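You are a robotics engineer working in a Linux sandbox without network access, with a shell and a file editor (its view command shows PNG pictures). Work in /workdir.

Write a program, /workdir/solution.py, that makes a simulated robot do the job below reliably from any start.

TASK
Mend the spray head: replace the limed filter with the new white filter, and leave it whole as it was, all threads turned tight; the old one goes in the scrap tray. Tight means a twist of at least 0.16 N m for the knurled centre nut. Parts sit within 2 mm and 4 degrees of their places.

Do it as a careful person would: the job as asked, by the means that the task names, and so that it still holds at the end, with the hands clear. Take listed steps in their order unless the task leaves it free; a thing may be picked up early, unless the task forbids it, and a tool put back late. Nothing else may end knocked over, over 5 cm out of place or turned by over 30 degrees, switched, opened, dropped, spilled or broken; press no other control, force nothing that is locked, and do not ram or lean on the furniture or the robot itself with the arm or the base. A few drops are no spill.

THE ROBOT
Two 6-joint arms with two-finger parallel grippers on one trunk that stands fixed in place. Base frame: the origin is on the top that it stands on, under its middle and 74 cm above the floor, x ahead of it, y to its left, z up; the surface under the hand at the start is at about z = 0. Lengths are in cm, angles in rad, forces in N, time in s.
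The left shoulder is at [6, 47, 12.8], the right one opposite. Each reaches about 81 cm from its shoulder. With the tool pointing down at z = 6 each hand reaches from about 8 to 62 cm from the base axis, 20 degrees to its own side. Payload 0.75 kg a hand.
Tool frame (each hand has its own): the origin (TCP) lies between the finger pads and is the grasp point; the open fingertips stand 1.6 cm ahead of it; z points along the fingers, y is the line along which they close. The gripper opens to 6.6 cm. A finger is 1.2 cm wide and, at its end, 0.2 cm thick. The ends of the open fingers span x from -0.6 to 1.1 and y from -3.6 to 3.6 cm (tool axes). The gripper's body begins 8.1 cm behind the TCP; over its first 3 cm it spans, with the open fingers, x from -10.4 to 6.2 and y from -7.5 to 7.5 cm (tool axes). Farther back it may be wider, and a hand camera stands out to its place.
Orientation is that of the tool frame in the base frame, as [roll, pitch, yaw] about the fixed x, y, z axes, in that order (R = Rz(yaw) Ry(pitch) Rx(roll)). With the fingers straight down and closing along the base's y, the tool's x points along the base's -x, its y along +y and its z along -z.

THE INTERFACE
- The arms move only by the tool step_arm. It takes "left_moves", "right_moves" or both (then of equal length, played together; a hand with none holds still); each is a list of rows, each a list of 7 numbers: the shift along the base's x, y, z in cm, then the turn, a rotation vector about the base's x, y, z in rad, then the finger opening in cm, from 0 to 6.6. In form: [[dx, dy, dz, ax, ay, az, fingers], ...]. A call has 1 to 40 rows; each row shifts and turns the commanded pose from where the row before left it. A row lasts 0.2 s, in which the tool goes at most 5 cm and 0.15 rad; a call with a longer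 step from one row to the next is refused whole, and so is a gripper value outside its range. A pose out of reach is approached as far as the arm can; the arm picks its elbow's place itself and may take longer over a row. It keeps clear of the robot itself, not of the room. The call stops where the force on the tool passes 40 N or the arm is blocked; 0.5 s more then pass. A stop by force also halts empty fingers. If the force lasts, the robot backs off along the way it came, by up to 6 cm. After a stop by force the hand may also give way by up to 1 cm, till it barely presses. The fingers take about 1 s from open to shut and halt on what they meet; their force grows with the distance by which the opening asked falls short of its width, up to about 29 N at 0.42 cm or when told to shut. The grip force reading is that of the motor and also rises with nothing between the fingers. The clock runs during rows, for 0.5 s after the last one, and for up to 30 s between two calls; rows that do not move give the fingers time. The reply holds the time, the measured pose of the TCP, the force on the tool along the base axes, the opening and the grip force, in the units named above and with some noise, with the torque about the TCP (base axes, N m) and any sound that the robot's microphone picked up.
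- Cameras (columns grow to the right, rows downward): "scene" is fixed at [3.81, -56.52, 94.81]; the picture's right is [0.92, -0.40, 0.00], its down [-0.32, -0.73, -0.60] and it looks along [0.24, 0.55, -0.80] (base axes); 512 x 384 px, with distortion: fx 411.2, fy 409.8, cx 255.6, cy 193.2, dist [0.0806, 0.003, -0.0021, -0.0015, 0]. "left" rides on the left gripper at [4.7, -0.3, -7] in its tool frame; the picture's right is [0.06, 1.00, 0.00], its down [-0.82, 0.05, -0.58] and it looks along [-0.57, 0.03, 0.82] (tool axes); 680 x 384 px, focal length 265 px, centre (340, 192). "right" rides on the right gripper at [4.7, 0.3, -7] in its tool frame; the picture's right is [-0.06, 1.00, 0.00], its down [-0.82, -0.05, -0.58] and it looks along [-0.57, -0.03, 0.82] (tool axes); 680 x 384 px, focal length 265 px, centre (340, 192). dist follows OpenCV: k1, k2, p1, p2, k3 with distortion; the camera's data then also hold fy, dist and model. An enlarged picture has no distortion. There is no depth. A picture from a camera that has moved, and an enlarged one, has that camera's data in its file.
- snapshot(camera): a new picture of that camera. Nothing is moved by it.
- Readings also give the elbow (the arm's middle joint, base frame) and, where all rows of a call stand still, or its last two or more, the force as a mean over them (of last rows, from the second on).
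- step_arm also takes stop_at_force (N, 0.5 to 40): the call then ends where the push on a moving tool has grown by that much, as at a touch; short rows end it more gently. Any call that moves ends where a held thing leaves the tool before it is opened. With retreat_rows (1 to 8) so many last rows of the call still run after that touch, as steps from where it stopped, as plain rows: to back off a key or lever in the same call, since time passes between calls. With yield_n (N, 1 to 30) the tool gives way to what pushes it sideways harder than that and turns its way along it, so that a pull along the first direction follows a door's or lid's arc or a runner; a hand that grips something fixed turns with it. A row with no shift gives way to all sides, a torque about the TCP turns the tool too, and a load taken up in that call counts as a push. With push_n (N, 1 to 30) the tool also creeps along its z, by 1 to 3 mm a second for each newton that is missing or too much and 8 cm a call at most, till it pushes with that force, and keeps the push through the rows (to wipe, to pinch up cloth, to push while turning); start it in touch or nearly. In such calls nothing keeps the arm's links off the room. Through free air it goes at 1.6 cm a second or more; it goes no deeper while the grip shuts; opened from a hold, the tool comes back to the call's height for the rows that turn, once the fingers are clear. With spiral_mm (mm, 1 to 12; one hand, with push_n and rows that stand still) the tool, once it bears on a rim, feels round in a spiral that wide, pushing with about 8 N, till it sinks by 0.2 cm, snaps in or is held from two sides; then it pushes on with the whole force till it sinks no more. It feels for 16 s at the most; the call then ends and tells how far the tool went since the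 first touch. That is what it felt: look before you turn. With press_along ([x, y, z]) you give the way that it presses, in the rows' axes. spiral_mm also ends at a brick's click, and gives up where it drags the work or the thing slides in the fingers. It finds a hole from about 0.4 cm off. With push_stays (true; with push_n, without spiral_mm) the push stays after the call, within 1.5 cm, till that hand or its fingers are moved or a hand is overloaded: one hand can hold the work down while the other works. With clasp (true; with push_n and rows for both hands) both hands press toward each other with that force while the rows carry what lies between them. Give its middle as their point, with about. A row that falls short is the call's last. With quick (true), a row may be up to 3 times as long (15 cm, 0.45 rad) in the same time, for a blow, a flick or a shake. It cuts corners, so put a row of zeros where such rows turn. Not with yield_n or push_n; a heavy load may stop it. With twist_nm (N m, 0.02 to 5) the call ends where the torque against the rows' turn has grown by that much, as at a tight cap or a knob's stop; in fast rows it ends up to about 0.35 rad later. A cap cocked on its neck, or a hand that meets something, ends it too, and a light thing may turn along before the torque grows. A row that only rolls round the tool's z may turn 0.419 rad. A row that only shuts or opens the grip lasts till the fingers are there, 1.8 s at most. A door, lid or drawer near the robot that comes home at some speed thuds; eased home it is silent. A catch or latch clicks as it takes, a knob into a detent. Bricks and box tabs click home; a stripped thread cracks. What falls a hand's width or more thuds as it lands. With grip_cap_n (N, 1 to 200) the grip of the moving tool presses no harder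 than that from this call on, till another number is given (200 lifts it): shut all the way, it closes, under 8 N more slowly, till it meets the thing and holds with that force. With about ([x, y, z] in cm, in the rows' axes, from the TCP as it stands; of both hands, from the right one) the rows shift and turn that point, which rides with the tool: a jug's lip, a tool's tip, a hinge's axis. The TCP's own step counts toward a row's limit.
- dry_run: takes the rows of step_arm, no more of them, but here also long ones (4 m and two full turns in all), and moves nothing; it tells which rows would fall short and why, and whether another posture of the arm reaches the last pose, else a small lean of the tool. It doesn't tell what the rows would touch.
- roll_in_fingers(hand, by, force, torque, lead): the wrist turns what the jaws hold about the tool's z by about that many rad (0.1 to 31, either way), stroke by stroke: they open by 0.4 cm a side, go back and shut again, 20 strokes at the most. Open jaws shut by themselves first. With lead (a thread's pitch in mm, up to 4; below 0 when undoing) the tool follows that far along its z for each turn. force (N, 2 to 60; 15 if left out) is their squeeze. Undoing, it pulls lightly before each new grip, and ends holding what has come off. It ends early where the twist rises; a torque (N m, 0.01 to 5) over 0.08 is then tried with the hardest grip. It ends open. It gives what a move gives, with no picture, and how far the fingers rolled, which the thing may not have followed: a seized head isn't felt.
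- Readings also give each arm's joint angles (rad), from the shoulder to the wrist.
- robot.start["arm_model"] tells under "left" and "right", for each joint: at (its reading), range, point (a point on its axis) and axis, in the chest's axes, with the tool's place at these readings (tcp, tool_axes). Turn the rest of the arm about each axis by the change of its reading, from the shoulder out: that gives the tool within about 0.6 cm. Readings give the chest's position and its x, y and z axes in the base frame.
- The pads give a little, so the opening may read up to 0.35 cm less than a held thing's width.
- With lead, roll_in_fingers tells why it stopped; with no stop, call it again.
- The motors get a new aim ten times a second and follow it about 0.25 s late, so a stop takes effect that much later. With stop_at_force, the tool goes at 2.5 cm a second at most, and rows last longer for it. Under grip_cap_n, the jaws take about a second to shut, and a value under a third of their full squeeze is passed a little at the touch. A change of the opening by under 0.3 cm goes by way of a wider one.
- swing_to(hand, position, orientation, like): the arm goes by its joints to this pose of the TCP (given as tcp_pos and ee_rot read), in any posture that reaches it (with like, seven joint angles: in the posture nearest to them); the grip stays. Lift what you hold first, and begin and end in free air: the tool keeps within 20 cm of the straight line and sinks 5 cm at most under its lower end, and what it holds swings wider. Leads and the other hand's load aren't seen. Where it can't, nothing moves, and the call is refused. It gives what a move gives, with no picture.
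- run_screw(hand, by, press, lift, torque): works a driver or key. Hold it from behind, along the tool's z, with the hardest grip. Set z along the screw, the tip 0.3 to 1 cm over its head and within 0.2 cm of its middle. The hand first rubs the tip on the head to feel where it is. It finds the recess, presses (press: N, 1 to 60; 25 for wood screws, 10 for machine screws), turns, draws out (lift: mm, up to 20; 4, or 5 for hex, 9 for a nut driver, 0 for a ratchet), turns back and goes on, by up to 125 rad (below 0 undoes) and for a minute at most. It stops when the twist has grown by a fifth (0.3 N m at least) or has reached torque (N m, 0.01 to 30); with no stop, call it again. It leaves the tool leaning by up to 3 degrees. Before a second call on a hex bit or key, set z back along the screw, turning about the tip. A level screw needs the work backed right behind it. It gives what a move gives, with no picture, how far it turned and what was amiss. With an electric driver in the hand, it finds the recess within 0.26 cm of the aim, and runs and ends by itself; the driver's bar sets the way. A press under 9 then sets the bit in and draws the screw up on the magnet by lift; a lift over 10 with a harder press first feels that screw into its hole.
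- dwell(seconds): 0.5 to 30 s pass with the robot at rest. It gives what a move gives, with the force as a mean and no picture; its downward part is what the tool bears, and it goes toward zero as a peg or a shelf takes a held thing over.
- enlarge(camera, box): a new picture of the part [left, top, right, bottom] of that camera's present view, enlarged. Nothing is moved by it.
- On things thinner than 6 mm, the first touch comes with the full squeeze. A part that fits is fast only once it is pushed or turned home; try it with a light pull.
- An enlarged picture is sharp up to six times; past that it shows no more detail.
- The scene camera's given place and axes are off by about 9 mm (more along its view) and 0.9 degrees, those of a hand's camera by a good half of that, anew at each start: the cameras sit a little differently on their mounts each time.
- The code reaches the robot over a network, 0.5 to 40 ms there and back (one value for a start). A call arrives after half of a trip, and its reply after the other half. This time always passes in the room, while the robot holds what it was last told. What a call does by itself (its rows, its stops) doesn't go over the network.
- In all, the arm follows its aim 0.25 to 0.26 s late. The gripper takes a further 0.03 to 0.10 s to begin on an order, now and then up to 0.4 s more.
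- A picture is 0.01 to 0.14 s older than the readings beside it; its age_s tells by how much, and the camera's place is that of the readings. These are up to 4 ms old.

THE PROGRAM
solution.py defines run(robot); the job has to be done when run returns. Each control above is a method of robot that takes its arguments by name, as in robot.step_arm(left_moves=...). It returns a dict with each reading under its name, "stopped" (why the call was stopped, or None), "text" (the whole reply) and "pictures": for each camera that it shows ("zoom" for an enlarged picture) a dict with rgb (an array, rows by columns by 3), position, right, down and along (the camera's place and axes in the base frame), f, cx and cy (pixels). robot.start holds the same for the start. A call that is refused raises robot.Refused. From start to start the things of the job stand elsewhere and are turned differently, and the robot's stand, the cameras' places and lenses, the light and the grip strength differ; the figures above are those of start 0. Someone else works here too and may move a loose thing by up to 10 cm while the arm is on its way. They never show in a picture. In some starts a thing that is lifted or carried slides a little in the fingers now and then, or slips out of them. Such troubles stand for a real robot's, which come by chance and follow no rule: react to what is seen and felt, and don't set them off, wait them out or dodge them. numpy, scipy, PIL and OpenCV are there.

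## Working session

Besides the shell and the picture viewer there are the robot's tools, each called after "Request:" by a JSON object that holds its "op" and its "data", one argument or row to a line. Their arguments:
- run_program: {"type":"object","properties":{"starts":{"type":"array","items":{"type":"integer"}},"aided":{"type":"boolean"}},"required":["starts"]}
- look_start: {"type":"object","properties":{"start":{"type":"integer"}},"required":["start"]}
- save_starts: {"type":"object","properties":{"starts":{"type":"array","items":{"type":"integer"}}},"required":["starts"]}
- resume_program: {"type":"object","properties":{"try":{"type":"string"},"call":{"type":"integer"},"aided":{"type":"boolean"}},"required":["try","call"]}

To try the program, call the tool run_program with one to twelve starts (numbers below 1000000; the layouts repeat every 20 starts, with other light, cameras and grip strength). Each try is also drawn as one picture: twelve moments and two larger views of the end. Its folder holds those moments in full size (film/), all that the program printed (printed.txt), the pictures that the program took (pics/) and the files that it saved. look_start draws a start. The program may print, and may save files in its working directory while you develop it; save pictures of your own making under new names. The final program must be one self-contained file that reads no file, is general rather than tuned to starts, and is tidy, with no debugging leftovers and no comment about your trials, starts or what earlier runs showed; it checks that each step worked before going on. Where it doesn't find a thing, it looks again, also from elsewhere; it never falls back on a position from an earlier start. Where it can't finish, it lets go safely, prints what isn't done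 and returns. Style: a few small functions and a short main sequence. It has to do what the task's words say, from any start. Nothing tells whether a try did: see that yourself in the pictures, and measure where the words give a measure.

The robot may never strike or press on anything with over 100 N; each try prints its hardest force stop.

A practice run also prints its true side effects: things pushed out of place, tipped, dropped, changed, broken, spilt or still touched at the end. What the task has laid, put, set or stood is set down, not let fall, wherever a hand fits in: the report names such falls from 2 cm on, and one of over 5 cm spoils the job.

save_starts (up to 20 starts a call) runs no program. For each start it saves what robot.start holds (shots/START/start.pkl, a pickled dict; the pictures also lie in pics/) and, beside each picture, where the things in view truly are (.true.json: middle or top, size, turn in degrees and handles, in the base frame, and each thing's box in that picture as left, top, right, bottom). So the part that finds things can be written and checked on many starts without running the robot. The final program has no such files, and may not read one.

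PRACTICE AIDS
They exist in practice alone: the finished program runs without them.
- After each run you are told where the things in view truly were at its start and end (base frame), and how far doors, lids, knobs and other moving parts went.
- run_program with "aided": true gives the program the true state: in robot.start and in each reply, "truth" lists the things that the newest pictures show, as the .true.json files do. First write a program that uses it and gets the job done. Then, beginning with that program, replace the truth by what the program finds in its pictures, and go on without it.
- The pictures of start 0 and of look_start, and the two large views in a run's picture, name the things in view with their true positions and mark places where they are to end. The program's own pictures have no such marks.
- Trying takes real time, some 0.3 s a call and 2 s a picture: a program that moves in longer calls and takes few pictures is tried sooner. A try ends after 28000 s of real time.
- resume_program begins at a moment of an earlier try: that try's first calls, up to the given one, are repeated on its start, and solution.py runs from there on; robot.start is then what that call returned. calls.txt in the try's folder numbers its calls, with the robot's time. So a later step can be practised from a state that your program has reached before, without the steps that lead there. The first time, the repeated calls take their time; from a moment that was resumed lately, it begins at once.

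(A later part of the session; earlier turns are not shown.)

```bash
cd /workdir; cut -c1-190 runs/012_start16/printed.txt | grep -v "  grip\|white filter\|slide\|goto" | awk '!/  T /||!s[$0]++' ; tail -3 runs/012_start16/calls.txt
```

```text
shut p [19.95 21.99  2.27] cmd-p [ 0.24   0.076 -1.18 ] tilt [0.01 0.03] cmd-R [ 1.97  0.29 -0.33] F [0.4, 0.1, 6.8] T [-0.01, 0.02, 0.0] gap 3.09 33.1 t 241.0
      T chrome shell [24.6, 33.2, 1.5] [5.4, 5.4, 3.0] -89.0 0 [0.0, 3.0]
      T spray rose [32.9, 26.9, 0.7] [5.5, 5.5, 1.4] -90.0 0 [0.0, 1.4]
      T knurled centre nut [27.0, 24.9, 0.7] [2.7, 2.7, 1.4] -123.0 0 [0.0, 1.4]
      T limed filter [31.1, 14.0, 14.9] [3.3, 3.3, 2.5] -90.0 0 [13.7, 16.2]
   touch p [30.97 14.19 15.59] cmd-p [ 0.372  0.042 -0.98 ] tilt [-0.1   0.07] cmd-R [ 1.67  0.02 -0.05] F [-0.1, -1.5, 2.1] T [0.11, 0.11, -0.02] gap 3.09 32.7 t 252.1
   touch p [31.04 14.11 15.28] cmd-p [ 0.33   0.059 -1.02 ] tilt [-0.03 -0.09] cmd-R [ 1.79  0.05 -0.04] F [0.1, -1.2, 3.4] T [0.12, 0.17, 0.02] gap 3.09 32.4 t 253.1
   touch p [30.95 14.06 14.93] cmd-p [ 0.399  0.102 -1.02 ] tilt [-0.14 -0.05] cmd-R [ 1.79 -0.07  0.03] F [-0.2, -0.3, 3.1] T [0.13, 0.11, -0.03] gap 3.09 33.0 t 254.0
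   touch p [30.96 14.05 14.62] cmd-p [ 0.431  0.14  -1.06 ] tilt [-0.08 -0.07] cmd-R [ 1.83 -0.07  0.01] F [-1.4, -0.2, 2.7] T [0.16, 0.16, -0.01] gap 3.09 33.3 t 254.9
   touch p [30.96 14.05 14.25] cmd-p [ 0.466  0.175 -1.04 ] tilt [-0.08 -0.07] cmd-R [ 1.86 -0.1   0.02] F [-0.7, -0.8, 3.0] T [0.13, 0.13, -0.02] gap 3.09 33.1 t 255.8
   touch p [30.96 14.06 13.83] cmd-p [ 0.501  0.2   -0.97 ] tilt [-0.08 -0.07] cmd-R [ 1.89 -0.13  0.04] F [-0.9, -1.0, 3.2] T [0.13, 0.13, -0.01] gap 3.09 33.0 t 256.7
   touch p [30.95 14.12 13.65] cmd-p [ 0.546  0.168 -1.14 ] tilt [-0.12 -0.18] cmd-R [ 2.03 -0.2  -0.06] F [-1.4, -1.8, 8.1] T [0.23, 0.16, -0.01] gap 3.09 33.4 t 257.6
   touch p [30.91 14.1  13.6 ] cmd-p [ 0.628  0.174 -1.44 ] tilt [-0.12 -0.18] cmd-R [ 2.1  -0.25 -0.09] F [-3.7, 0.6, 12.1] T [0.16, 0.32, -0.02] gap 3.09 33.2 t 258.5
      T limed filter [30.9, 14.0, 12.6] [3.3, 3.3, 2.5] -89.0 0 [11.3, 13.8]
stuck
   touch p [30.89 14.07 13.62] cmd-p [ 0.613  0.204 -1.51 ] tilt [-0.12 -0.18] cmd-R [ 2.17 -0.29 -0.01] F [-3.5, -0.6, 12.0] T [0.18, 0.33, 0.0] gap 3.09 33.2 t 259.6
   touch p [30.88 14.09 13.27] cmd-p [ 0.602  0.205 -1.21 ] tilt [-0.19 -0.04] cmd-R [ 2.1  -0.42  0.  ] F [-2.9, -1.1, 3.4] T [0.15, 0.22, -0.01] gap 3.09 33.4 t 260.5
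   touch p [30.88 14.1  13.15] cmd-p [ 0.588  0.202 -1.14 ] tilt [-0.17  0.03] cmd-R [ 2.05 -0.47  0.02] F [-3.0, -1.1, 3.3] T [0.1, 0.21, 0.03] gap 3.09 32.5 t 261.4
   touch p [30.87 14.11 13.04] cmd-p [ 0.584  0.192 -1.08 ] tilt [-0.17  0.03] cmd-R [ 2.04 -0.54  0.03] F [-0.8, -2.5, 3.5] T [0.08, 0.17, 0.04] gap 3.09 32.7 t 262.3
   touch p [30.85 14.11 12.94] cmd-p [ 0.597  0.185 -1.03 ] tilt [-0.14  0.14] cmd-R [ 1.92 -0.58  0.1 ] F [-1.6, 0.7, 1.8] T [0.04, 0.18, 0.01] gap 3.09 33.5 t 263.2
   touch p [30.86 14.09 12.84] cmd-p [ 0.594  0.198 -0.98 ] tilt [-0.02  0.34] cmd-R [ 1.66 -0.5  -0.14] F [-2.7, 0.1, 3.0] T [0.16, 0.18, 0.0] gap 3.09 32.8 t 264.1
   touch p [30.85 14.09 12.69] cmd-p [ 0.604  0.205 -0.88 ] tilt [0.09 0.31] cmd-R [ 1.56 -0.4  -0.1 ] F [-1.6, -1.5, 2.8] T [0.1, 0.18, 0.01] gap 3.09 33.3 t 265.0
   touch p [30.85 14.09 12.67] cmd-p [ 0.611  0.212 -0.91 ] tilt [0.09 0.31] cmd-R [ 1.43 -0.37 -0.14] F [-3.4, 0.9, 3.4] T [0.14, 0.19, 0.0] gap 3.09 32.7 t 265.9
   touch p [30.85 14.09 12.65] cmd-p [ 0.618  0.219 -0.94 ] tilt [0.09 0.31] cmd-R [ 1.31 -0.33 -0.05] F [-3.6, -0.4, 3.7] T [0.21, 0.14, 0.01] gap 3.09 33.3 t 266.9
   touch p [30.82 14.09 12.45] cmd-p [ 0.655  0.226 -0.79 ] tilt [-0.03 -0.09] cmd-R [ 1.58 -0.42  0.13] F [-3.6, -0.3, 4.0] T [0.18, 0.16, 0.0] gap 3.09 32.9 t 267.8
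   touch p [30.83 14.09 12.42] cmd-p [ 0.673  0.233 -0.81 ] tilt [-0.03 -0.09] cmd-R [ 1.62 -0.43  0.21] F [-3.2, -0.5, 3.4] T [0.15, 0.16, -0.01] gap 3.09 32.6 t 268.7
   touch p [30.83 14.1  12.4 ] cmd-p [ 0.694  0.23  -0.84 ] tilt [-0.03 -0.09] cmd-R [ 1.65 -0.44  0.3 ] F [-3.0, -1.3, 3.2] T [0.13, 0.16, -0.04] gap 3.09 33.3 t 269.6
   touch p [30.85 14.09 12.38] cmd-p [ 0.695  0.24  -0.87 ] tilt [-0.03 -0.09] cmd-R [ 1.69 -0.44  0.38] F [-3.0, -0.5, 3.6] T [0.15, 0.18, 0.03] gap 3.09 33.4 t 270.5
   touch p [30.87 14.08 12.3 ] cmd-p [ 0.682  0.257 -0.84 ] tilt [-0.03 -0.09] cmd-R [ 1.72 -0.45  0.46] F [-3.2, -1.2, 3.6] T [0.15, 0.15, -0.05] gap 3.09 32.7 t 271.4
   touch p [30.87 14.09 12.27] cmd-p [ 0.675  0.261 -0.86 ] tilt [-0.03 -0.09] cmd-R [ 1.76 -0.46  0.54] F [-2.1, -0.8, 3.4] T [0.18, 0.14, -0.03] gap 3.09 33.2 t 272.3
   touch p [30.85 14.11 12.24] cmd-p [ 0.688  0.248 -0.88 ] tilt [-0.03 -0.09] cmd-R [ 1.79 -0.47  0.62] F [-3.6, -0.9, 4.0] T [0.17, 0.14, -0.04] gap 3.09 32.9 t 273.2
   touch p [30.84 14.1  12.19] cmd-p [ 0.705  0.251 -0.88 ] tilt [-0.03 -0.09] cmd-R [ 1.83 -0.48  0.31] F [-4.3, -0.6, 4.2] T [0.23, 0.16, 0.01] gap 3.09 32.7 t 274.1
   touch p [30.84 14.1  12.17] cmd-p [ 0.719  0.251 -0.91 ] tilt [-0.03 -0.09] cmd-R [ 1.86 -0.49  0.23] F [-3.4, -2.5, 3.2] T [0.16, 0.13, -0.03] gap 3.09 33.0 t 275.0
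   touch p [30.85 14.1  12.12] cmd-p [ 0.723  0.251 -0.91 ] tilt [-0.06 -0.2 ] cmd-R [ 2.01 -0.53  0.15] F [-3.8, -1.2, 4.7] T [0.18, 0.13, -0.04] gap 3.09 32.9 t 276.0
   touch p [30.85 14.1  12.1 ] cmd-p [ 0.73   0.251 -0.94 ] tilt [ 0.1  -0.06] cmd-R [ 1.95 -0.4   0.19] F [-3.9, -1.3, 2.8] T [0.07, 0.15, 0.01] gap 3.09 32.9 t 276.9
   touch p [30.85 14.11 12.08] cmd-p [ 0.737  0.241 -0.97 ] tilt [ 0.1  -0.06] cmd-R [ 1.97 -0.36  0.16] F [-3.1, -1.3, 3.1] T [0.12, 0.21, 0.0] gap 3.09 32.6 t 277.8
   touch p [30.84 14.11 12.05] cmd-p [ 0.754  0.234 -0.99 ] tilt [ 0.1  -0.06] cmd-R [ 1.99 -0.32  0.12] F [-4.6, 0.2, 2.5] T [0.04, 0.11, 0.0] gap 3.09 33.0 t 278.7
   touch p [30.84 14.1  12.02] cmd-p [ 0.768  0.237 -1.01 ] tilt [ 0.1  -0.06] cmd-R [ 2.01 -0.28  0.09] F [-4.8, 0.8, 4.3] T [0.11, 0.12, 0.0] gap 3.09 32.7 t 279.6
   touch p [30.84 14.1  12.01] cmd-p [ 0.782  0.237 -1.05 ] tilt [ 0.1  -0.06] cmd-R [ 2.03 -0.24  0.06] F [-5.2, -0.1, 4.3] T [0.2, 0.15, 0.02] gap 3.09 33.1 t 280.5
   touch p [30.84 14.12 11.84] cmd-p [ 0.796  0.217 -0.93 ] tilt [-0.03 -0.09] cmd-R [ 2.09 -0.33  0.42] F [-4.2, 1.4, 1.8] T [0.07, 0.0, 0.03] gap 3.09 33.0 t 281.4
   touch p [30.81 14.13 11.68] cmd-p [ 0.84   0.193 -0.82 ] tilt [-0.17  0.03] cmd-R [ 2.01 -0.49  0.55] F [-5.5, 1.5, 1.1] T [0.01, 0.01, -0.03] gap 3.09 33.2 t 282.3
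   touch p [30.81 14.12 11.63] cmd-p [ 0.875  0.182 -0.82 ] tilt [-0.19  0.15] cmd-R [ 1.87 -0.56  0.1 ] F [-7.8, 5.0, 1.8] T [-0.17, -0.07, 0.04] gap 3.09 32.8 t 283.2
   touch p [30.83 14.1  11.6 ] cmd-p [ 0.89   0.188 -0.84 ] tilt [-0.19  0.15] cmd-R [ 1.81 -0.64  0.  ] F [-7.6, 3.9, 1.1] T [-0.12, -0.01, 0.03] gap 3.09 33.0 t 284.1
   touch p [30.83 14.09 11.59] cmd-p [ 0.911  0.198 -0.88 ] tilt [-0.19  0.16] cmd-R [ 1.75 -0.73  0.19] F [-6.7, 2.6, 2.1] T [0.0, 0.0, 0.01] gap 3.09 32.6 t 285.0
   touch p [30.83 14.09 11.56] cmd-p [ 0.932  0.205 -0.9  ] tilt [-0.25  0.17] cmd-R [ 1.67 -0.86  0.38] F [-7.9, 2.5, 2.2] T [0.1, 0.04, 0.01] gap 3.09 33.1 t 285.9
   touch p [30.82 14.09 11.53] cmd-p [ 0.963  0.212 -0.92 ] tilt [-0.25  0.17] cmd-R [ 1.6  -0.96  0.46] F [-7.4, 1.8, 6.3] T [0.21, 0.14, -0.03] gap 3.09 33.4 t 286.9
   touch p [30.82 14.09 11.51] cmd-p [ 0.991  0.219 -0.95 ] tilt [-0.25  0.17] cmd-R [ 1.53 -1.05  0.55] F [-7.6, 1.6, 4.9] T [0.18, 0.15, 0.01] gap 3.09 33.4 t 287.8
   touch p [30.83 14.08 11.43] cmd-p [ 1.009  0.236 -0.92 ] tilt [-0.21  0.1 ] cmd-R [ 1.53 -1.11  0.63] F [-7.5, 2.1, 5.2] T [0.2, 0.14, -0.02] gap 3.09 33.2 t 288.7
   touch p [30.84 14.06 11.36] cmd-p [ 1.02  0.27 -0.9 ] tilt [-0.21  0.09] cmd-R [ 1.51 -1.19  0.31] F [-6.6, 1.4, 4.9] T [0.23, 0.12, -0.02] gap 3.09 32.6 t 289.6
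   touch p [30.83 14.06 11.32] cmd-p [ 1.044  0.298 -0.91 ] tilt [-0.21  0.09] cmd-R [ 1.47 -1.28  0.24] F [-8.1, 1.6, 6.1] T [0.19, 0.13, -0.05] gap 3.09 33.1 t 290.5
   touch p [30.82 14.08 10.94] cmd-p [ 1.075  0.306 -0.58 ] tilt [ 0.08 -0.12] cmd-R [ 1.64 -1.07  0.17] F [-6.6, -0.3, 2.6] T [-0.01, 0.07, 0.01] gap 3.09 32.5 t 291.4
   touch p [30.82 14.09 10.93] cmd-p [ 1.103  0.31  -0.62 ] tilt [ 0.19 -0.15] cmd-R [ 1.72 -0.93  0.09] F [-4.8, -0.9, 1.5] T [-0.01, 0.08, -0.01] gap 3.09 33.0 t 292.3
   touch p [30.82 14.09 10.92] cmd-p [ 1.131  0.317 -0.66 ] tilt [ 0.23 -0.04] cmd-R [ 1.67 -0.82  0.01] F [-7.0, 1.6, 1.1] T [-0.06, 0.03, -0.01] gap 3.09 32.8 t 293.2
   touch p [30.82 14.09 10.91] cmd-p [ 1.159  0.324 -0.7  ] tilt [ 0.23 -0.04] cmd-R [ 1.69 -0.73 -0.07] F [-7.4, -0.1, 1.8] T [0.01, 0.05, -0.01] gap 3.09 32.8 t 294.1
   touch p [30.82 14.09 10.9 ] cmd-p [ 1.187  0.331 -0.74 ] tilt [-0.06 -0.2 ] cmd-R [ 1.86 -0.94  0.48] F [-10.8, 3.4, 0.6] T [-0.12, -0.12, 0.01] gap 3.09 33.1 t 295.1
   touch p [30.82 14.09 10.89] cmd-p [ 1.215  0.338 -1.03 ] tilt [-0.06 -0.2 ] cmd-R [ 1.94 -0.96  0.65] F [-9.2, 2.1, 3.5] T [0.06, -0.03, -0.01] gap 3.09 32.8 t 296.0
   touch p [30.85 14.07 10.72] cmd-p [ 1.213  0.365 -1.16 ] tilt [ 0.07 -0.36] cmd-R [ 2.18 -0.84  0.43] F [-9.4, 2.3, 7.0] T [0.15, 0.16, 0.04] gap 3.09 33.3 t 296.9
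   touch p [30.85 14.08 10.32] cmd-p [ 1.22   0.376 -1.06 ] tilt [-0.06 -0.2 ] cmd-R [ 2.16 -0.95  0.44] F [-7.9, 0.4, 3.6] T [0.14, 0.12, 0.05] gap 3.09 32.8 t 297.8
   touch p [30.87 14.1  10.09] cmd-p [ 1.207  0.37  -1.13 ] tilt [ 0.03 -0.29] cmd-R [ 2.33 -0.88  0.45] F [-8.1, -1.1, 6.9] T [0.16, 0.15, -0.01] gap 3.09 32.8 t 298.7
   touch p [30.87 14.1  10.07] cmd-p [ 1.2   0.37 -1.41] tilt [ 0.19 -0.16] cmd-R [ 2.31 -0.71  0.47] F [-9.9, 0.7, 11.4] T [0.18, 0.16, 0.02] gap 3.09 32.4 t 299.6
   touch p [30.87 14.1  10.07] cmd-p [ 1.193  0.37  -1.71 ] tilt [ 0.25 -0.17] cmd-R [ 2.39 -0.57  0.48] F [-11.6, 4.3, 16.9] T [0.27, 0.27, 0.01] gap 3.09 33.6 t 300.5
      T limed filter [30.9, 14.0, 9.1] [3.3, 3.3, 2.5] -89.0 0 [7.8, 10.3]
      T limed filter [30.8, 14.1, 9.1] [3.3, 3.3, 2.5] -87.0 0 [7.8, 10.3]
shut p [24.49 33.32  2.52] cmd-p [ 0.261  0.048 -1.16 ] tilt [ 0.08 -0.12] cmd-R [ 2.25  0.4  -0.24] F [0.6, -0.4, 4.8] T [-0.07, 0.0, 0.0] gap 5.13 33.1 t 316.4
      T chrome shell [30.9, 14.0, 11.0] [5.4, 5.4, 3.0] -90.0 0 [9.5, 12.5]
   touch p [30.93 13.98 11.71] cmd-p [ 0.341  0.108 -1.07 ] tilt [-0.08  0.12] cmd-R [ 1.69 -0.05 -0.12] F [0.2, 0.3, 2.5] T [0.12, 0.15, 0.0] gap 5.13 33.5 t 332.8
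   touch p [30.93 13.98 11.29] cmd-p [ 0.397  0.192 -1.   ] tilt [0.03 0.09] cmd-R [ 1.67  0.03 -0.1 ] F [-0.1, -0.2, 2.5] T [0.15, 0.13, 0.02] gap 5.13 32.5 t 333.7
   touch p [30.98 14.15 10.9 ] cmd-p [ 0.403  0.106 -0.96 ] tilt [-0.08  0.12] cmd-R [ 1.6  -0.07 -0.09] F [0.0, -2.0, 2.7] T [0.08, 0.1, 0.01] gap 5.13 33.0 t 334.6
   touch p [31.04 14.08 10.84] cmd-p [ 0.364  0.141 -1.25 ] tilt [ 0.12 -0.01] cmd-R [1.69 0.09 0.1 ] F [-0.8, 0.8, 11.0] T [0.06, 0.28, -0.08] gap 5.13 33.4 t 335.5
      T chrome shell [31.1, 14.0, 9.8] [5.4, 5.4, 3.0] -90.0 0 [8.3, 11.3]
stuck
   touch p [31.06 14.08 10.82] cmd-p [ 0.218  0.155 -1.28 ] tilt [ 0.23 -0.05] cmd-R [1.73 0.25 0.18] F [2.0, 0.1, 13.3] T [0.11, 0.31, -0.07] gap 5.13 33.1 t 336.5
   touch p [31.08 14.1  10.75] cmd-p [ 0.058  0.149 -1.26 ] tilt [ 0.25 -0.17] cmd-R [1.87 0.36 0.26] F [2.9, -1.3, 13.6] T [0.03, 0.32, -0.06] gap 5.13 32.8 t 337.4
   touch p [31.09 14.12 10.72] cmd-p [-0.106  0.129 -1.28 ] tilt [ 0.6 -0.4] cmd-R [2.16 0.81 0.06] F [5.1, -4.5, 14.1] T [0.14, 0.25, -0.07] gap 5.13 33.1 t 338.3
   touch p [31.11 14.09 10.71] cmd-p [-0.287  0.145 -1.57 ] tilt [ 0.73 -0.56] cmd-R [ 2.48  1.19 -0.08] F [4.6, -1.3, 13.7] T [-0.03, 0.04, 0.0] gap 5.13 32.7 t 339.3
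      T chrome shell [31.2, 14.0, 9.7] [5.4, 5.4, 3.0] -89.0 4 [8.0, 11.4]
      T chrome shell [30.9, 14.0, 9.3] [5.4, 5.4, 3.0] -89.0 0 [7.8, 10.8]
shut p [33.08 26.9   1.96] cmd-p [ 0.175 -0.089 -0.99 ] tilt [0.33 0.11] cmd-R [1.87 0.25 0.07] F [-1.1, 0.4, 2.5] T [-0.09, -0.1, 0.01] gap 5.25 33.2 t 354.1
      T spray rose [30.6, 14.2, 14.3] [5.5, 5.5, 1.4] -90.0 0 [13.6, 15.1]
   touch p [30.81 14.29 15.19] cmd-p [ 0.301  0.008 -0.79 ] tilt [-0.17 -0.16] cmd-R [2.06 0.05 0.11] F [1.0, -1.6, 1.8] T [0.18, 0.06, -0.01] gap 5.25 32.8 t 365.4
   touch p [30.87 14.28 14.99] cmd-p [ 0.276 -0.01  -0.94 ] tilt [-0.03 -0.09] cmd-R [2.05 0.12 0.15] F [0.3, 0.2, 2.6] T [0.09, 0.13, -0.02] gap 5.25 32.9 t 366.3
   touch p [30.92 14.22 14.67] cmd-p [ 0.219  0.029 -0.97 ] tilt [ 0.21 -0.28] cmd-R [2.28 0.35 0.19] F [2.1, -1.7, 2.9] T [0.05, 0.1, -0.04] gap 5.25 33.3 t 367.2
   touch p [30.91 14.22 14.37] cmd-p [ 0.187  0.05  -1.02 ] tilt [ 0.29 -0.42] cmd-R [ 2.53  0.52 -0.11] F [2.2, -1.9, 3.7] T [0.1, 0.09, 0.0] gap 5.25 32.7 t 368.1
   touch p [30.95 14.21 14.02] cmd-p [ 0.112  0.081 -1.02 ] tilt [0.14 0.05] cmd-R [ 2.22  0.48 -0.28] F [3.2, -1.3, 1.4] T [-0.05, 0.05, -0.01] gap 5.25 32.8 t 369.0
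   touch p [30.93 14.22 13.7 ] cmd-p [ 0.069  0.099 -1.05 ] tilt [ 0.21 -0.1 ] cmd-R [ 2.36  0.6  -0.17] F [3.9, -4.2, 3.8] T [0.05, 0.06, 0.0] gap 5.25 33.0 t 369.9
   touch p [30.94 14.22 13.51] cmd-p [ 0.01  0.12 -1.21] tilt [ 0.21 -0.1 ] cmd-R [ 2.4   0.68 -0.15] F [3.0, -4.2, 3.7] T [0.11, 0.04, 0.01] gap 5.25 33.4 t 370.8
   touch p [30.94 14.19 13.29] cmd-p [-0.046  0.171 -1.34 ] tilt [ 0.21 -0.28] cmd-R [ 2.62  0.77 -0.22] F [4.0, -5.4, 10.2] T [0.07, 0.02, 0.02] gap 5.25 33.1 t 371.7
      T spray rose [30.7, 14.1, 12.0] [5.5, 5.5, 1.4] -90.0 0 [11.3, 12.8]
stuck
   touch p [30.95 14.17 13.27] cmd-p [-0.112  0.128 -1.37 ] tilt [ 0.32 -0.31] cmd-R [ 2.76  0.97 -0.25] F [4.0, -5.6, 8.3] T [0.05, 0.01, -0.01] gap 5.25 33.1 t 372.8
   touch p [30.95 14.16 13.26] cmd-p [-0.175  0.089 -1.41 ] tilt [ 0.32 -0.31] cmd-R [ 2.89  1.1  -0.4 ] F [4.4, -3.7, 7.1] T [-0.19, -0.11, -0.01] gap 5.25 32.8 t 373.7
   touch p [30.94 14.15 13.26] cmd-p [-0.228  0.057 -1.46 ] tilt [ 0.41 -0.22] cmd-R [ 2.92  1.32 -0.59] F [3.8, -1.6, 7.6] T [-0.15, -0.08, 0.01] gap 5.25 33.1 t 374.6
   touch p [30.94 14.14 13.25] cmd-p [-0.284  0.032 -1.5  ] tilt [ 0.47 -0.24] cmd-R [ 3.03  1.52 -0.37] F [3.6, -2.9, 7.0] T [-0.19, -0.27, 0.0] gap 5.25 32.4 t 375.5
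   touch p [30.94 14.14 13.25] cmd-p [-0.34   0.004 -1.55 ] tilt [ 0.36 -0.21] cmd-R [ 3.09  1.6  -0.36] F [4.2, -1.4, 6.1] T [-0.18, -0.24, 0.02] gap 5.25 33.1 t 376.4
   touch p [30.93 14.14 13.25] cmd-p [-0.386 -0.024 -1.6  ] tilt [ 0.36 -0.21] cmd-R [ 3.17  1.74 -0.35] F [5.6, -4.5, 8.1] T [-0.15, -0.23, 0.0] gap 5.25 33.0 t 377.4
   touch p [30.96 14.1  13.25] cmd-p [-0.465 -0.012 -1.65 ] tilt [0.25 0.02] cmd-R [ 3.03  1.78 -0.34] F [4.3, 0.4, 9.2] T [-0.25, -0.27, 0.0] gap 5.25 33.3 t 378.3
   touch p [30.97 14.09 13.24] cmd-p [-0.545 -0.002 -1.69 ] tilt [0.25 0.02] cmd-R [ 3.02  1.88 -0.33] F [6.2, -0.8, 8.9] T [-0.19, -0.18, 0.02] gap 5.25 32.7 t 379.2
   touch p [30.97 14.06 12.87] cmd-p [-0.622  0.035 -1.37 ] tilt [0.02 0.45] cmd-R [ 2.58  1.75 -0.43] F [7.8, -4.1, 4.0] T [-0.1, -0.26, -0.02] gap 5.25 33.1 t 380.1
   touch p [30.97 14.05 12.82] cmd-p [-0.699  0.073 -1.37 ] tilt [-0.04  0.47] cmd-R [ 2.39  1.7  -0.35] F [10.6, -6.0, 5.9] T [0.14, -0.12, 0.0] gap 5.25 32.8 t 381.0
   touch p [30.98 14.08 12.75] cmd-p [-0.786  0.078 -1.35 ] tilt [-0.03  0.29] cmd-R [ 2.38  1.69 -0.46] F [12.1, -6.7, 11.5] T [-0.01, 0.01, -0.01] gap 5.25 33.2 t 381.9
   touch p [30.97 14.09 12.74] cmd-p [-0.86   0.082 -1.39 ] tilt [0.25 0.02] cmd-R [ 2.53  1.95 -0.43] F [11.3, -8.0, 14.2] T [0.18, 0.14, -0.02] gap 5.25 33.3 t 382.8
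   touch p [30.97 14.1  12.7 ] cmd-p [-0.937  0.079 -1.65 ] tilt [ 0.36 -0.21] cmd-R [ 2.75  2.16 -0.45] F [13.2, -6.6, 15.0] T [0.09, 0.23, -0.05] gap 5.24 32.8 t 383.7
      T spray rose [30.7, 14.0, 11.5] [5.5, 5.5, 1.4] -89.0 1 [10.7, 12.2]
      T spray rose [30.7, 14.0, 11.1] [5.5, 5.5, 1.4] -89.0 0 [10.4, 11.8]
shut p [27.18 25.    1.84] cmd-p [ 0.209 -0.003 -1.03 ] tilt [-0.08 -0.25] cmd-R [2.18 0.16 0.06] F [-0.3, 0.1, 8.1] T [0.12, 0.14, 0.0] gap 2.55 33.1 t 398.7
      T knurled centre nut [30.9, 14.1, 14.5] [2.7, 2.7, 1.4] -122.0 0 [13.8, 15.2]
   touch p [31.07 14.12 15.41] cmd-p [ 0.187  0.021 -0.95 ] tilt [ 0.19 -0.16] cmd-R [1.77 0.5  0.21] F [0.4, -0.7, 2.1] T [0.16, 0.06, 0.0] gap 2.55 32.5 t 408.8
   touch p [30.93 14.07 15.01] cmd-p [ 0.25   0.057 -0.9  ] tilt [-0.17 -0.16] cmd-R [1.84 0.22 0.07] F [0.9, -0.6, 2.7] T [0.14, 0.09, -0.02] gap 2.55 33.0 t 409.7
   touch p [31.04 14.06 14.68] cmd-p [ 0.161  0.088 -0.92 ] tilt [-0.06 -0.2 ] cmd-R [1.94 0.26 0.04] F [0.6, -0.9, 3.3] T [0.18, 0.12, 0.0] gap 2.55 32.8 t 410.6
   touch p [30.96 14.06 14.38] cmd-p [ 0.185  0.116 -0.97 ] tilt [-0.06 -0.2 ] cmd-R [2.02 0.23 0.01] F [2.6, -2.9, 12.8] T [0.21, 0.19, -0.03] gap 2.55 32.6 t 411.5
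      T knurled centre nut [30.8, 14.0, 13.2] [2.7, 2.7, 1.4] -122.0 0 [12.5, 13.9]
388 410.6 s step_arm
389 411.5 s step_arm
390 411.5 s enlarge
```

```bash
cd /workdir; ls; ls dev runs; cat dev/lib0.py
```

```text
dev
pics
runs
shots
solution.py
start0
dev:
ba.py
e1.py
e2.py
e3.py
e4.py
e5.py
e6.py
e7.py
e8.py
e9.py
lib0.py
mont.py
pnp.py

runs:
002_start16
003_start16
004_start16
005_start0
005_start16
006_start16
007_start16
008_start16
009_start16
010_start16
011_start16
012_start16
import numpy as np, pickle, math
from PIL import Image
from scipy.spatial.transform import Rotation as Rot
np.set_printoptions(precision=3, suppress=True, linewidth=160)
def down(yaw=0.0):
    return Rot.from_euler('z', yaw).as_matrix() @ np.diag([-1.,1,-1])
class Arm:
    def __init__(s, robot, hand):
        s.robot, s.hand = robot, hand
        s.r = robot.start
        s.gap = s.r[hand+'_finger_gap']
    @property
    def p(s): return np.array(s.r[s.hand+'_tcp_pos'])
    @property
    def R(s): return Rot.from_euler('xyz', s.r[s.hand+'_ee_rot']).as_matrix()
    def rows(s, rows, **kw):
        s.r = s.robot.step_arm(**{s.hand+'_moves': [[float(x) for x in r] for r in rows]}, **kw)
        if s.r['stopped']: print('   STOPPED', s.r['stopped'])
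        return s.r
    def rel(s, d, w=(0,0,0), step=2.5, rest=0, **kw):
        d, w = np.array(d,float), np.array(w,float)
        n = int(max(1, math.ceil(np.linalg.norm(d)/step), math.ceil(np.linalg.norm(w)/0.12)))
        rows = [[*(d/n), *(w/n), s.gap]]*n + [[0]*6+[s.gap]]*rest
        while rows:
            s.rows(rows[:40], **kw); rows = rows[40:]
        return s.r
    def goto(s, p, R=None, it=1, **kw):
        for i in range(it):
            w = Rot.from_matrix(R @ s.R.T).as_rotvec() if R is not None else np.zeros(3)
            s.rel(np.array(p)-s.p, w, **kw)
            w = Rot.from_matrix(R @ s.R.T).as_rotvec() if R is not None else np.zeros(3)
            print('  goto', np.array(p), 'err', s.p-np.array(p), np.degrees(-w), 'F', s.r[s.hand+'_contact_force'], 't', s.r['time_s'])
    def grip(s, g, **kw):
        s.gap = g
        s.rows([[0]*6+[g]], **kw)
        print('  grip', g, s.r[s.hand+'_finger_gap'], s.r[s.hand+'_gripper_force'])
    def show(s, tag=''):
        print(tag, 'p', s.p, 'rot', s.r[s.hand+'_ee_rot'], 'F', s.r[s.hand+'_contact_force'], 'T', s.r[s.hand+'_wrist_torque'], 'gap', s.r[s.hand+'_finger_gap'], s.r[s.hand+'_gripper_force'], 't', s.r['time_s'])
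def snap(robot, name, cam, box=None):
    r = robot.enlarge(camera=cam, box=[int(b) for b in box]) if box is not None else robot.snapshot(camera=cam)
    p = r['pictures']['zoom' if box is not None else cam]
    Image.fromarray(p['rgb']).save(name+'.png')
    pickle.dump(r, open(name+'.pkl','wb'))
    return r
def proj(pic, P):
    d = np.asarray(P,float)-pic['position']
    z = d@pic['along']
    return np.stack([pic['cx']+pic['f']*(d@pic['right'])/z, pic['cy']+pic['f']*(d@pic['down'])/z],-1)
def truth(r, name):
    t = r['truth']
    t = t['things'] if isinstance(t, dict) else t
    for th in t:
        if th['name']==name: return th
def zoom_at(robot, name, P, half=12):
    pic = robot.start['pictures'].get('scene') or robot.snapshot(camera='scene')['pictures']['scene']; robot.start['pictures']['scene']=pic
    u,v = proj(pic,P); h = half*pic['f']/np.linalg.norm(np.array(P)-pic['position'])
    return snap(robot,name,'scene',[max(0,u-h*4/3),max(0,v-h),min(512,u+h*4/3),min(384,v+h)])
class Kin:
    J=[0,1,3,4,5,6]
    def __init__(s, start, hand):
        m=start['arm_model'][hand]; s.m=m
        s.q0=np.array(m['at'])[s.J]; s.pt=np.array(m['point'])[s.J]+start['chest position']; s.ax=np.array(m['axis'])[s.J]
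        s.ax/=np.linalg.norm(s.ax,axis=1)[:,None]
        s.p0=np.array(m['tcp'])+start['chest position']; s.R0=Rot.from_matrix(np.array(m['tool_axes']).T).as_matrix()
    def fk(s,q):
        R=np.eye(3); t=np.zeros(3); P=[];A=[]
        for i in range(6):
            P.append(R@s.pt[i]+t); A.append(R@s.ax[i])
            Q=Rot.from_rotvec(s.ax[i]*(q[i]-s.q0[i])).as_matrix()
            t=t+R@(s.pt[i]-Q@s.pt[i]); R=R@Q
        p=R@s.p0+t; P=np.array(P);A=np.array(A)
        Jm=np.vstack([np.cross(A,p-P).T,A.T])
        return p,R@s.R0,Jm
    def ik(s,p,R,q):
        q=np.array(q,float)
        for i in range(30):
            p1,R1,Jm=s.fk(q)
            e=np.r_[p-p1,Rot.from_matrix(R@R1.T).as_rotvec()]
            dq=np.linalg.solve(Jm,e); q+=dq*min(1,0.3/np.abs(dq).max())
            if np.abs(dq).max()<1e-7: break
        return q
class Arm2(Arm):
    def __init__(s,robot,hand,r=None):
        super().__init__(robot,hand)
        if r: s.r=r
    def fine(s,p,R,n=4,tol=.05,**kw):
        p=np.array(p,float)
        for i in range(n):
            e=p-s.p; w=Rot.from_matrix(R@s.R.T).as_rotvec()
            if np.abs(e).max()<tol and i: break
            s.rel(e*(1 if i==0 else .9),w*(1 if i==0 else .7),rest=2,**kw)
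        print('  fine',p,'err',s.p-p,np.degrees(Rot.from_matrix(s.R@R.T).as_rotvec()).round(2),i,'F',s.r[s.hand+'_contact_force'])
    def slide(s,p,R,step=.7):
        p=np.array(p,float)
        for i in range(30):
            e=p-s.p; w=Rot.from_matrix(R@s.R.T).as_rotvec()
            if abs(e[2])<.08 or (i and e[2]*last<0): break
            z0=s.p[2]; last=e[2]
            e[2]=np.clip(e[2],-step,step); e[:2]*=.8
            s.rel(e,w*.5,step=.4,rest=1)
            print('    slide',s.p,'lat',(s.p-p)[:2],np.degrees(Rot.from_matrix(s.R@R.T).as_rotvec()).round(2),'F',s.r[s.hand+'_contact_force'])
            if abs(s.r[s.hand+'_contact_force'][2])>12: break
def tr(r):
    for t in r.get('truth',[]):
        if t['name'] not in('leaflet','scrap tray','descaler carton'): print('      T',t['name'],t.get('centre'),t['size'],t['yaw'],t.get('tilt'),t.get('foot_top_z'))
def rv(R): return Rot.from_matrix(R).as_rotvec()
class Arm3(Arm2):
    def __init__(s,robot,hand):
        super().__init__(robot,hand); s.cp=s.p.copy(); s.cR=s.R.copy(); s.K=Kin(robot.start,hand) if 'arm_model' in robot.start else None
    def rows(s,rows,**kw):
        super().rows(rows,**kw)
        for r in rows:
            s.cp=s.cp+r[:3]; s.cR=Rot.from_rotvec(r[3:6]).as_matrix()@s.cR
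        if s.r['stopped']: s.cp=s.p.copy(); s.cR=s.R.copy()
        return s.r
    def spin(s,a,dz=0,rate=.41,**kw):
        n=int(math.ceil(abs(a)/rate)); ax=s.cR[:,2]
        return s.rows([[0,0,dz/n,*(ax*a/n),s.gap]]*n,**kw)
    @property
    def room(s):
        q=s.r[s.hand+'_joint angles'][6]; sg=1 if s.hand=='left' else -1
        return (q+2.94, q-2.94) if sg>0 else (2.94-q,-2.94-q)
    def show(s,tag=''):
        print(tag,'p',s.p,'cmd-p',s.cp-s.p,'tilt',np.degrees(s.R[:2,2]).round(2),'cmd-R',np.degrees(rv(s.cR@s.R.T)).round(2),'F', s.r[s.hand+'_contact_force'], 'T', s.r[s.hand+'_wrist_torque'], 'gap', s.r[s.hand+'_finger_gap'], s.r[s.hand+'_gripper_force'], 't', s.r['time_s'])
    def yawR(s): return down(np.arctan2(-s.R[1,0],-s.R[0,0]))
def Fz(L): return L.r[L.hand+'_contact_force'][2]
def touch(L,xy,R,zmin,step=.3,force=7):
    for i in range(40):
        e=np.r_[(np.array(xy)-L.p[:2])*.7,-step]; z0=L.p[2]
        L.rel(e,rv(R@L.R.T)*.4,rest=1); L.show('   touch')
        if Fz(L)>force or L.p[2]<zmin: break
```

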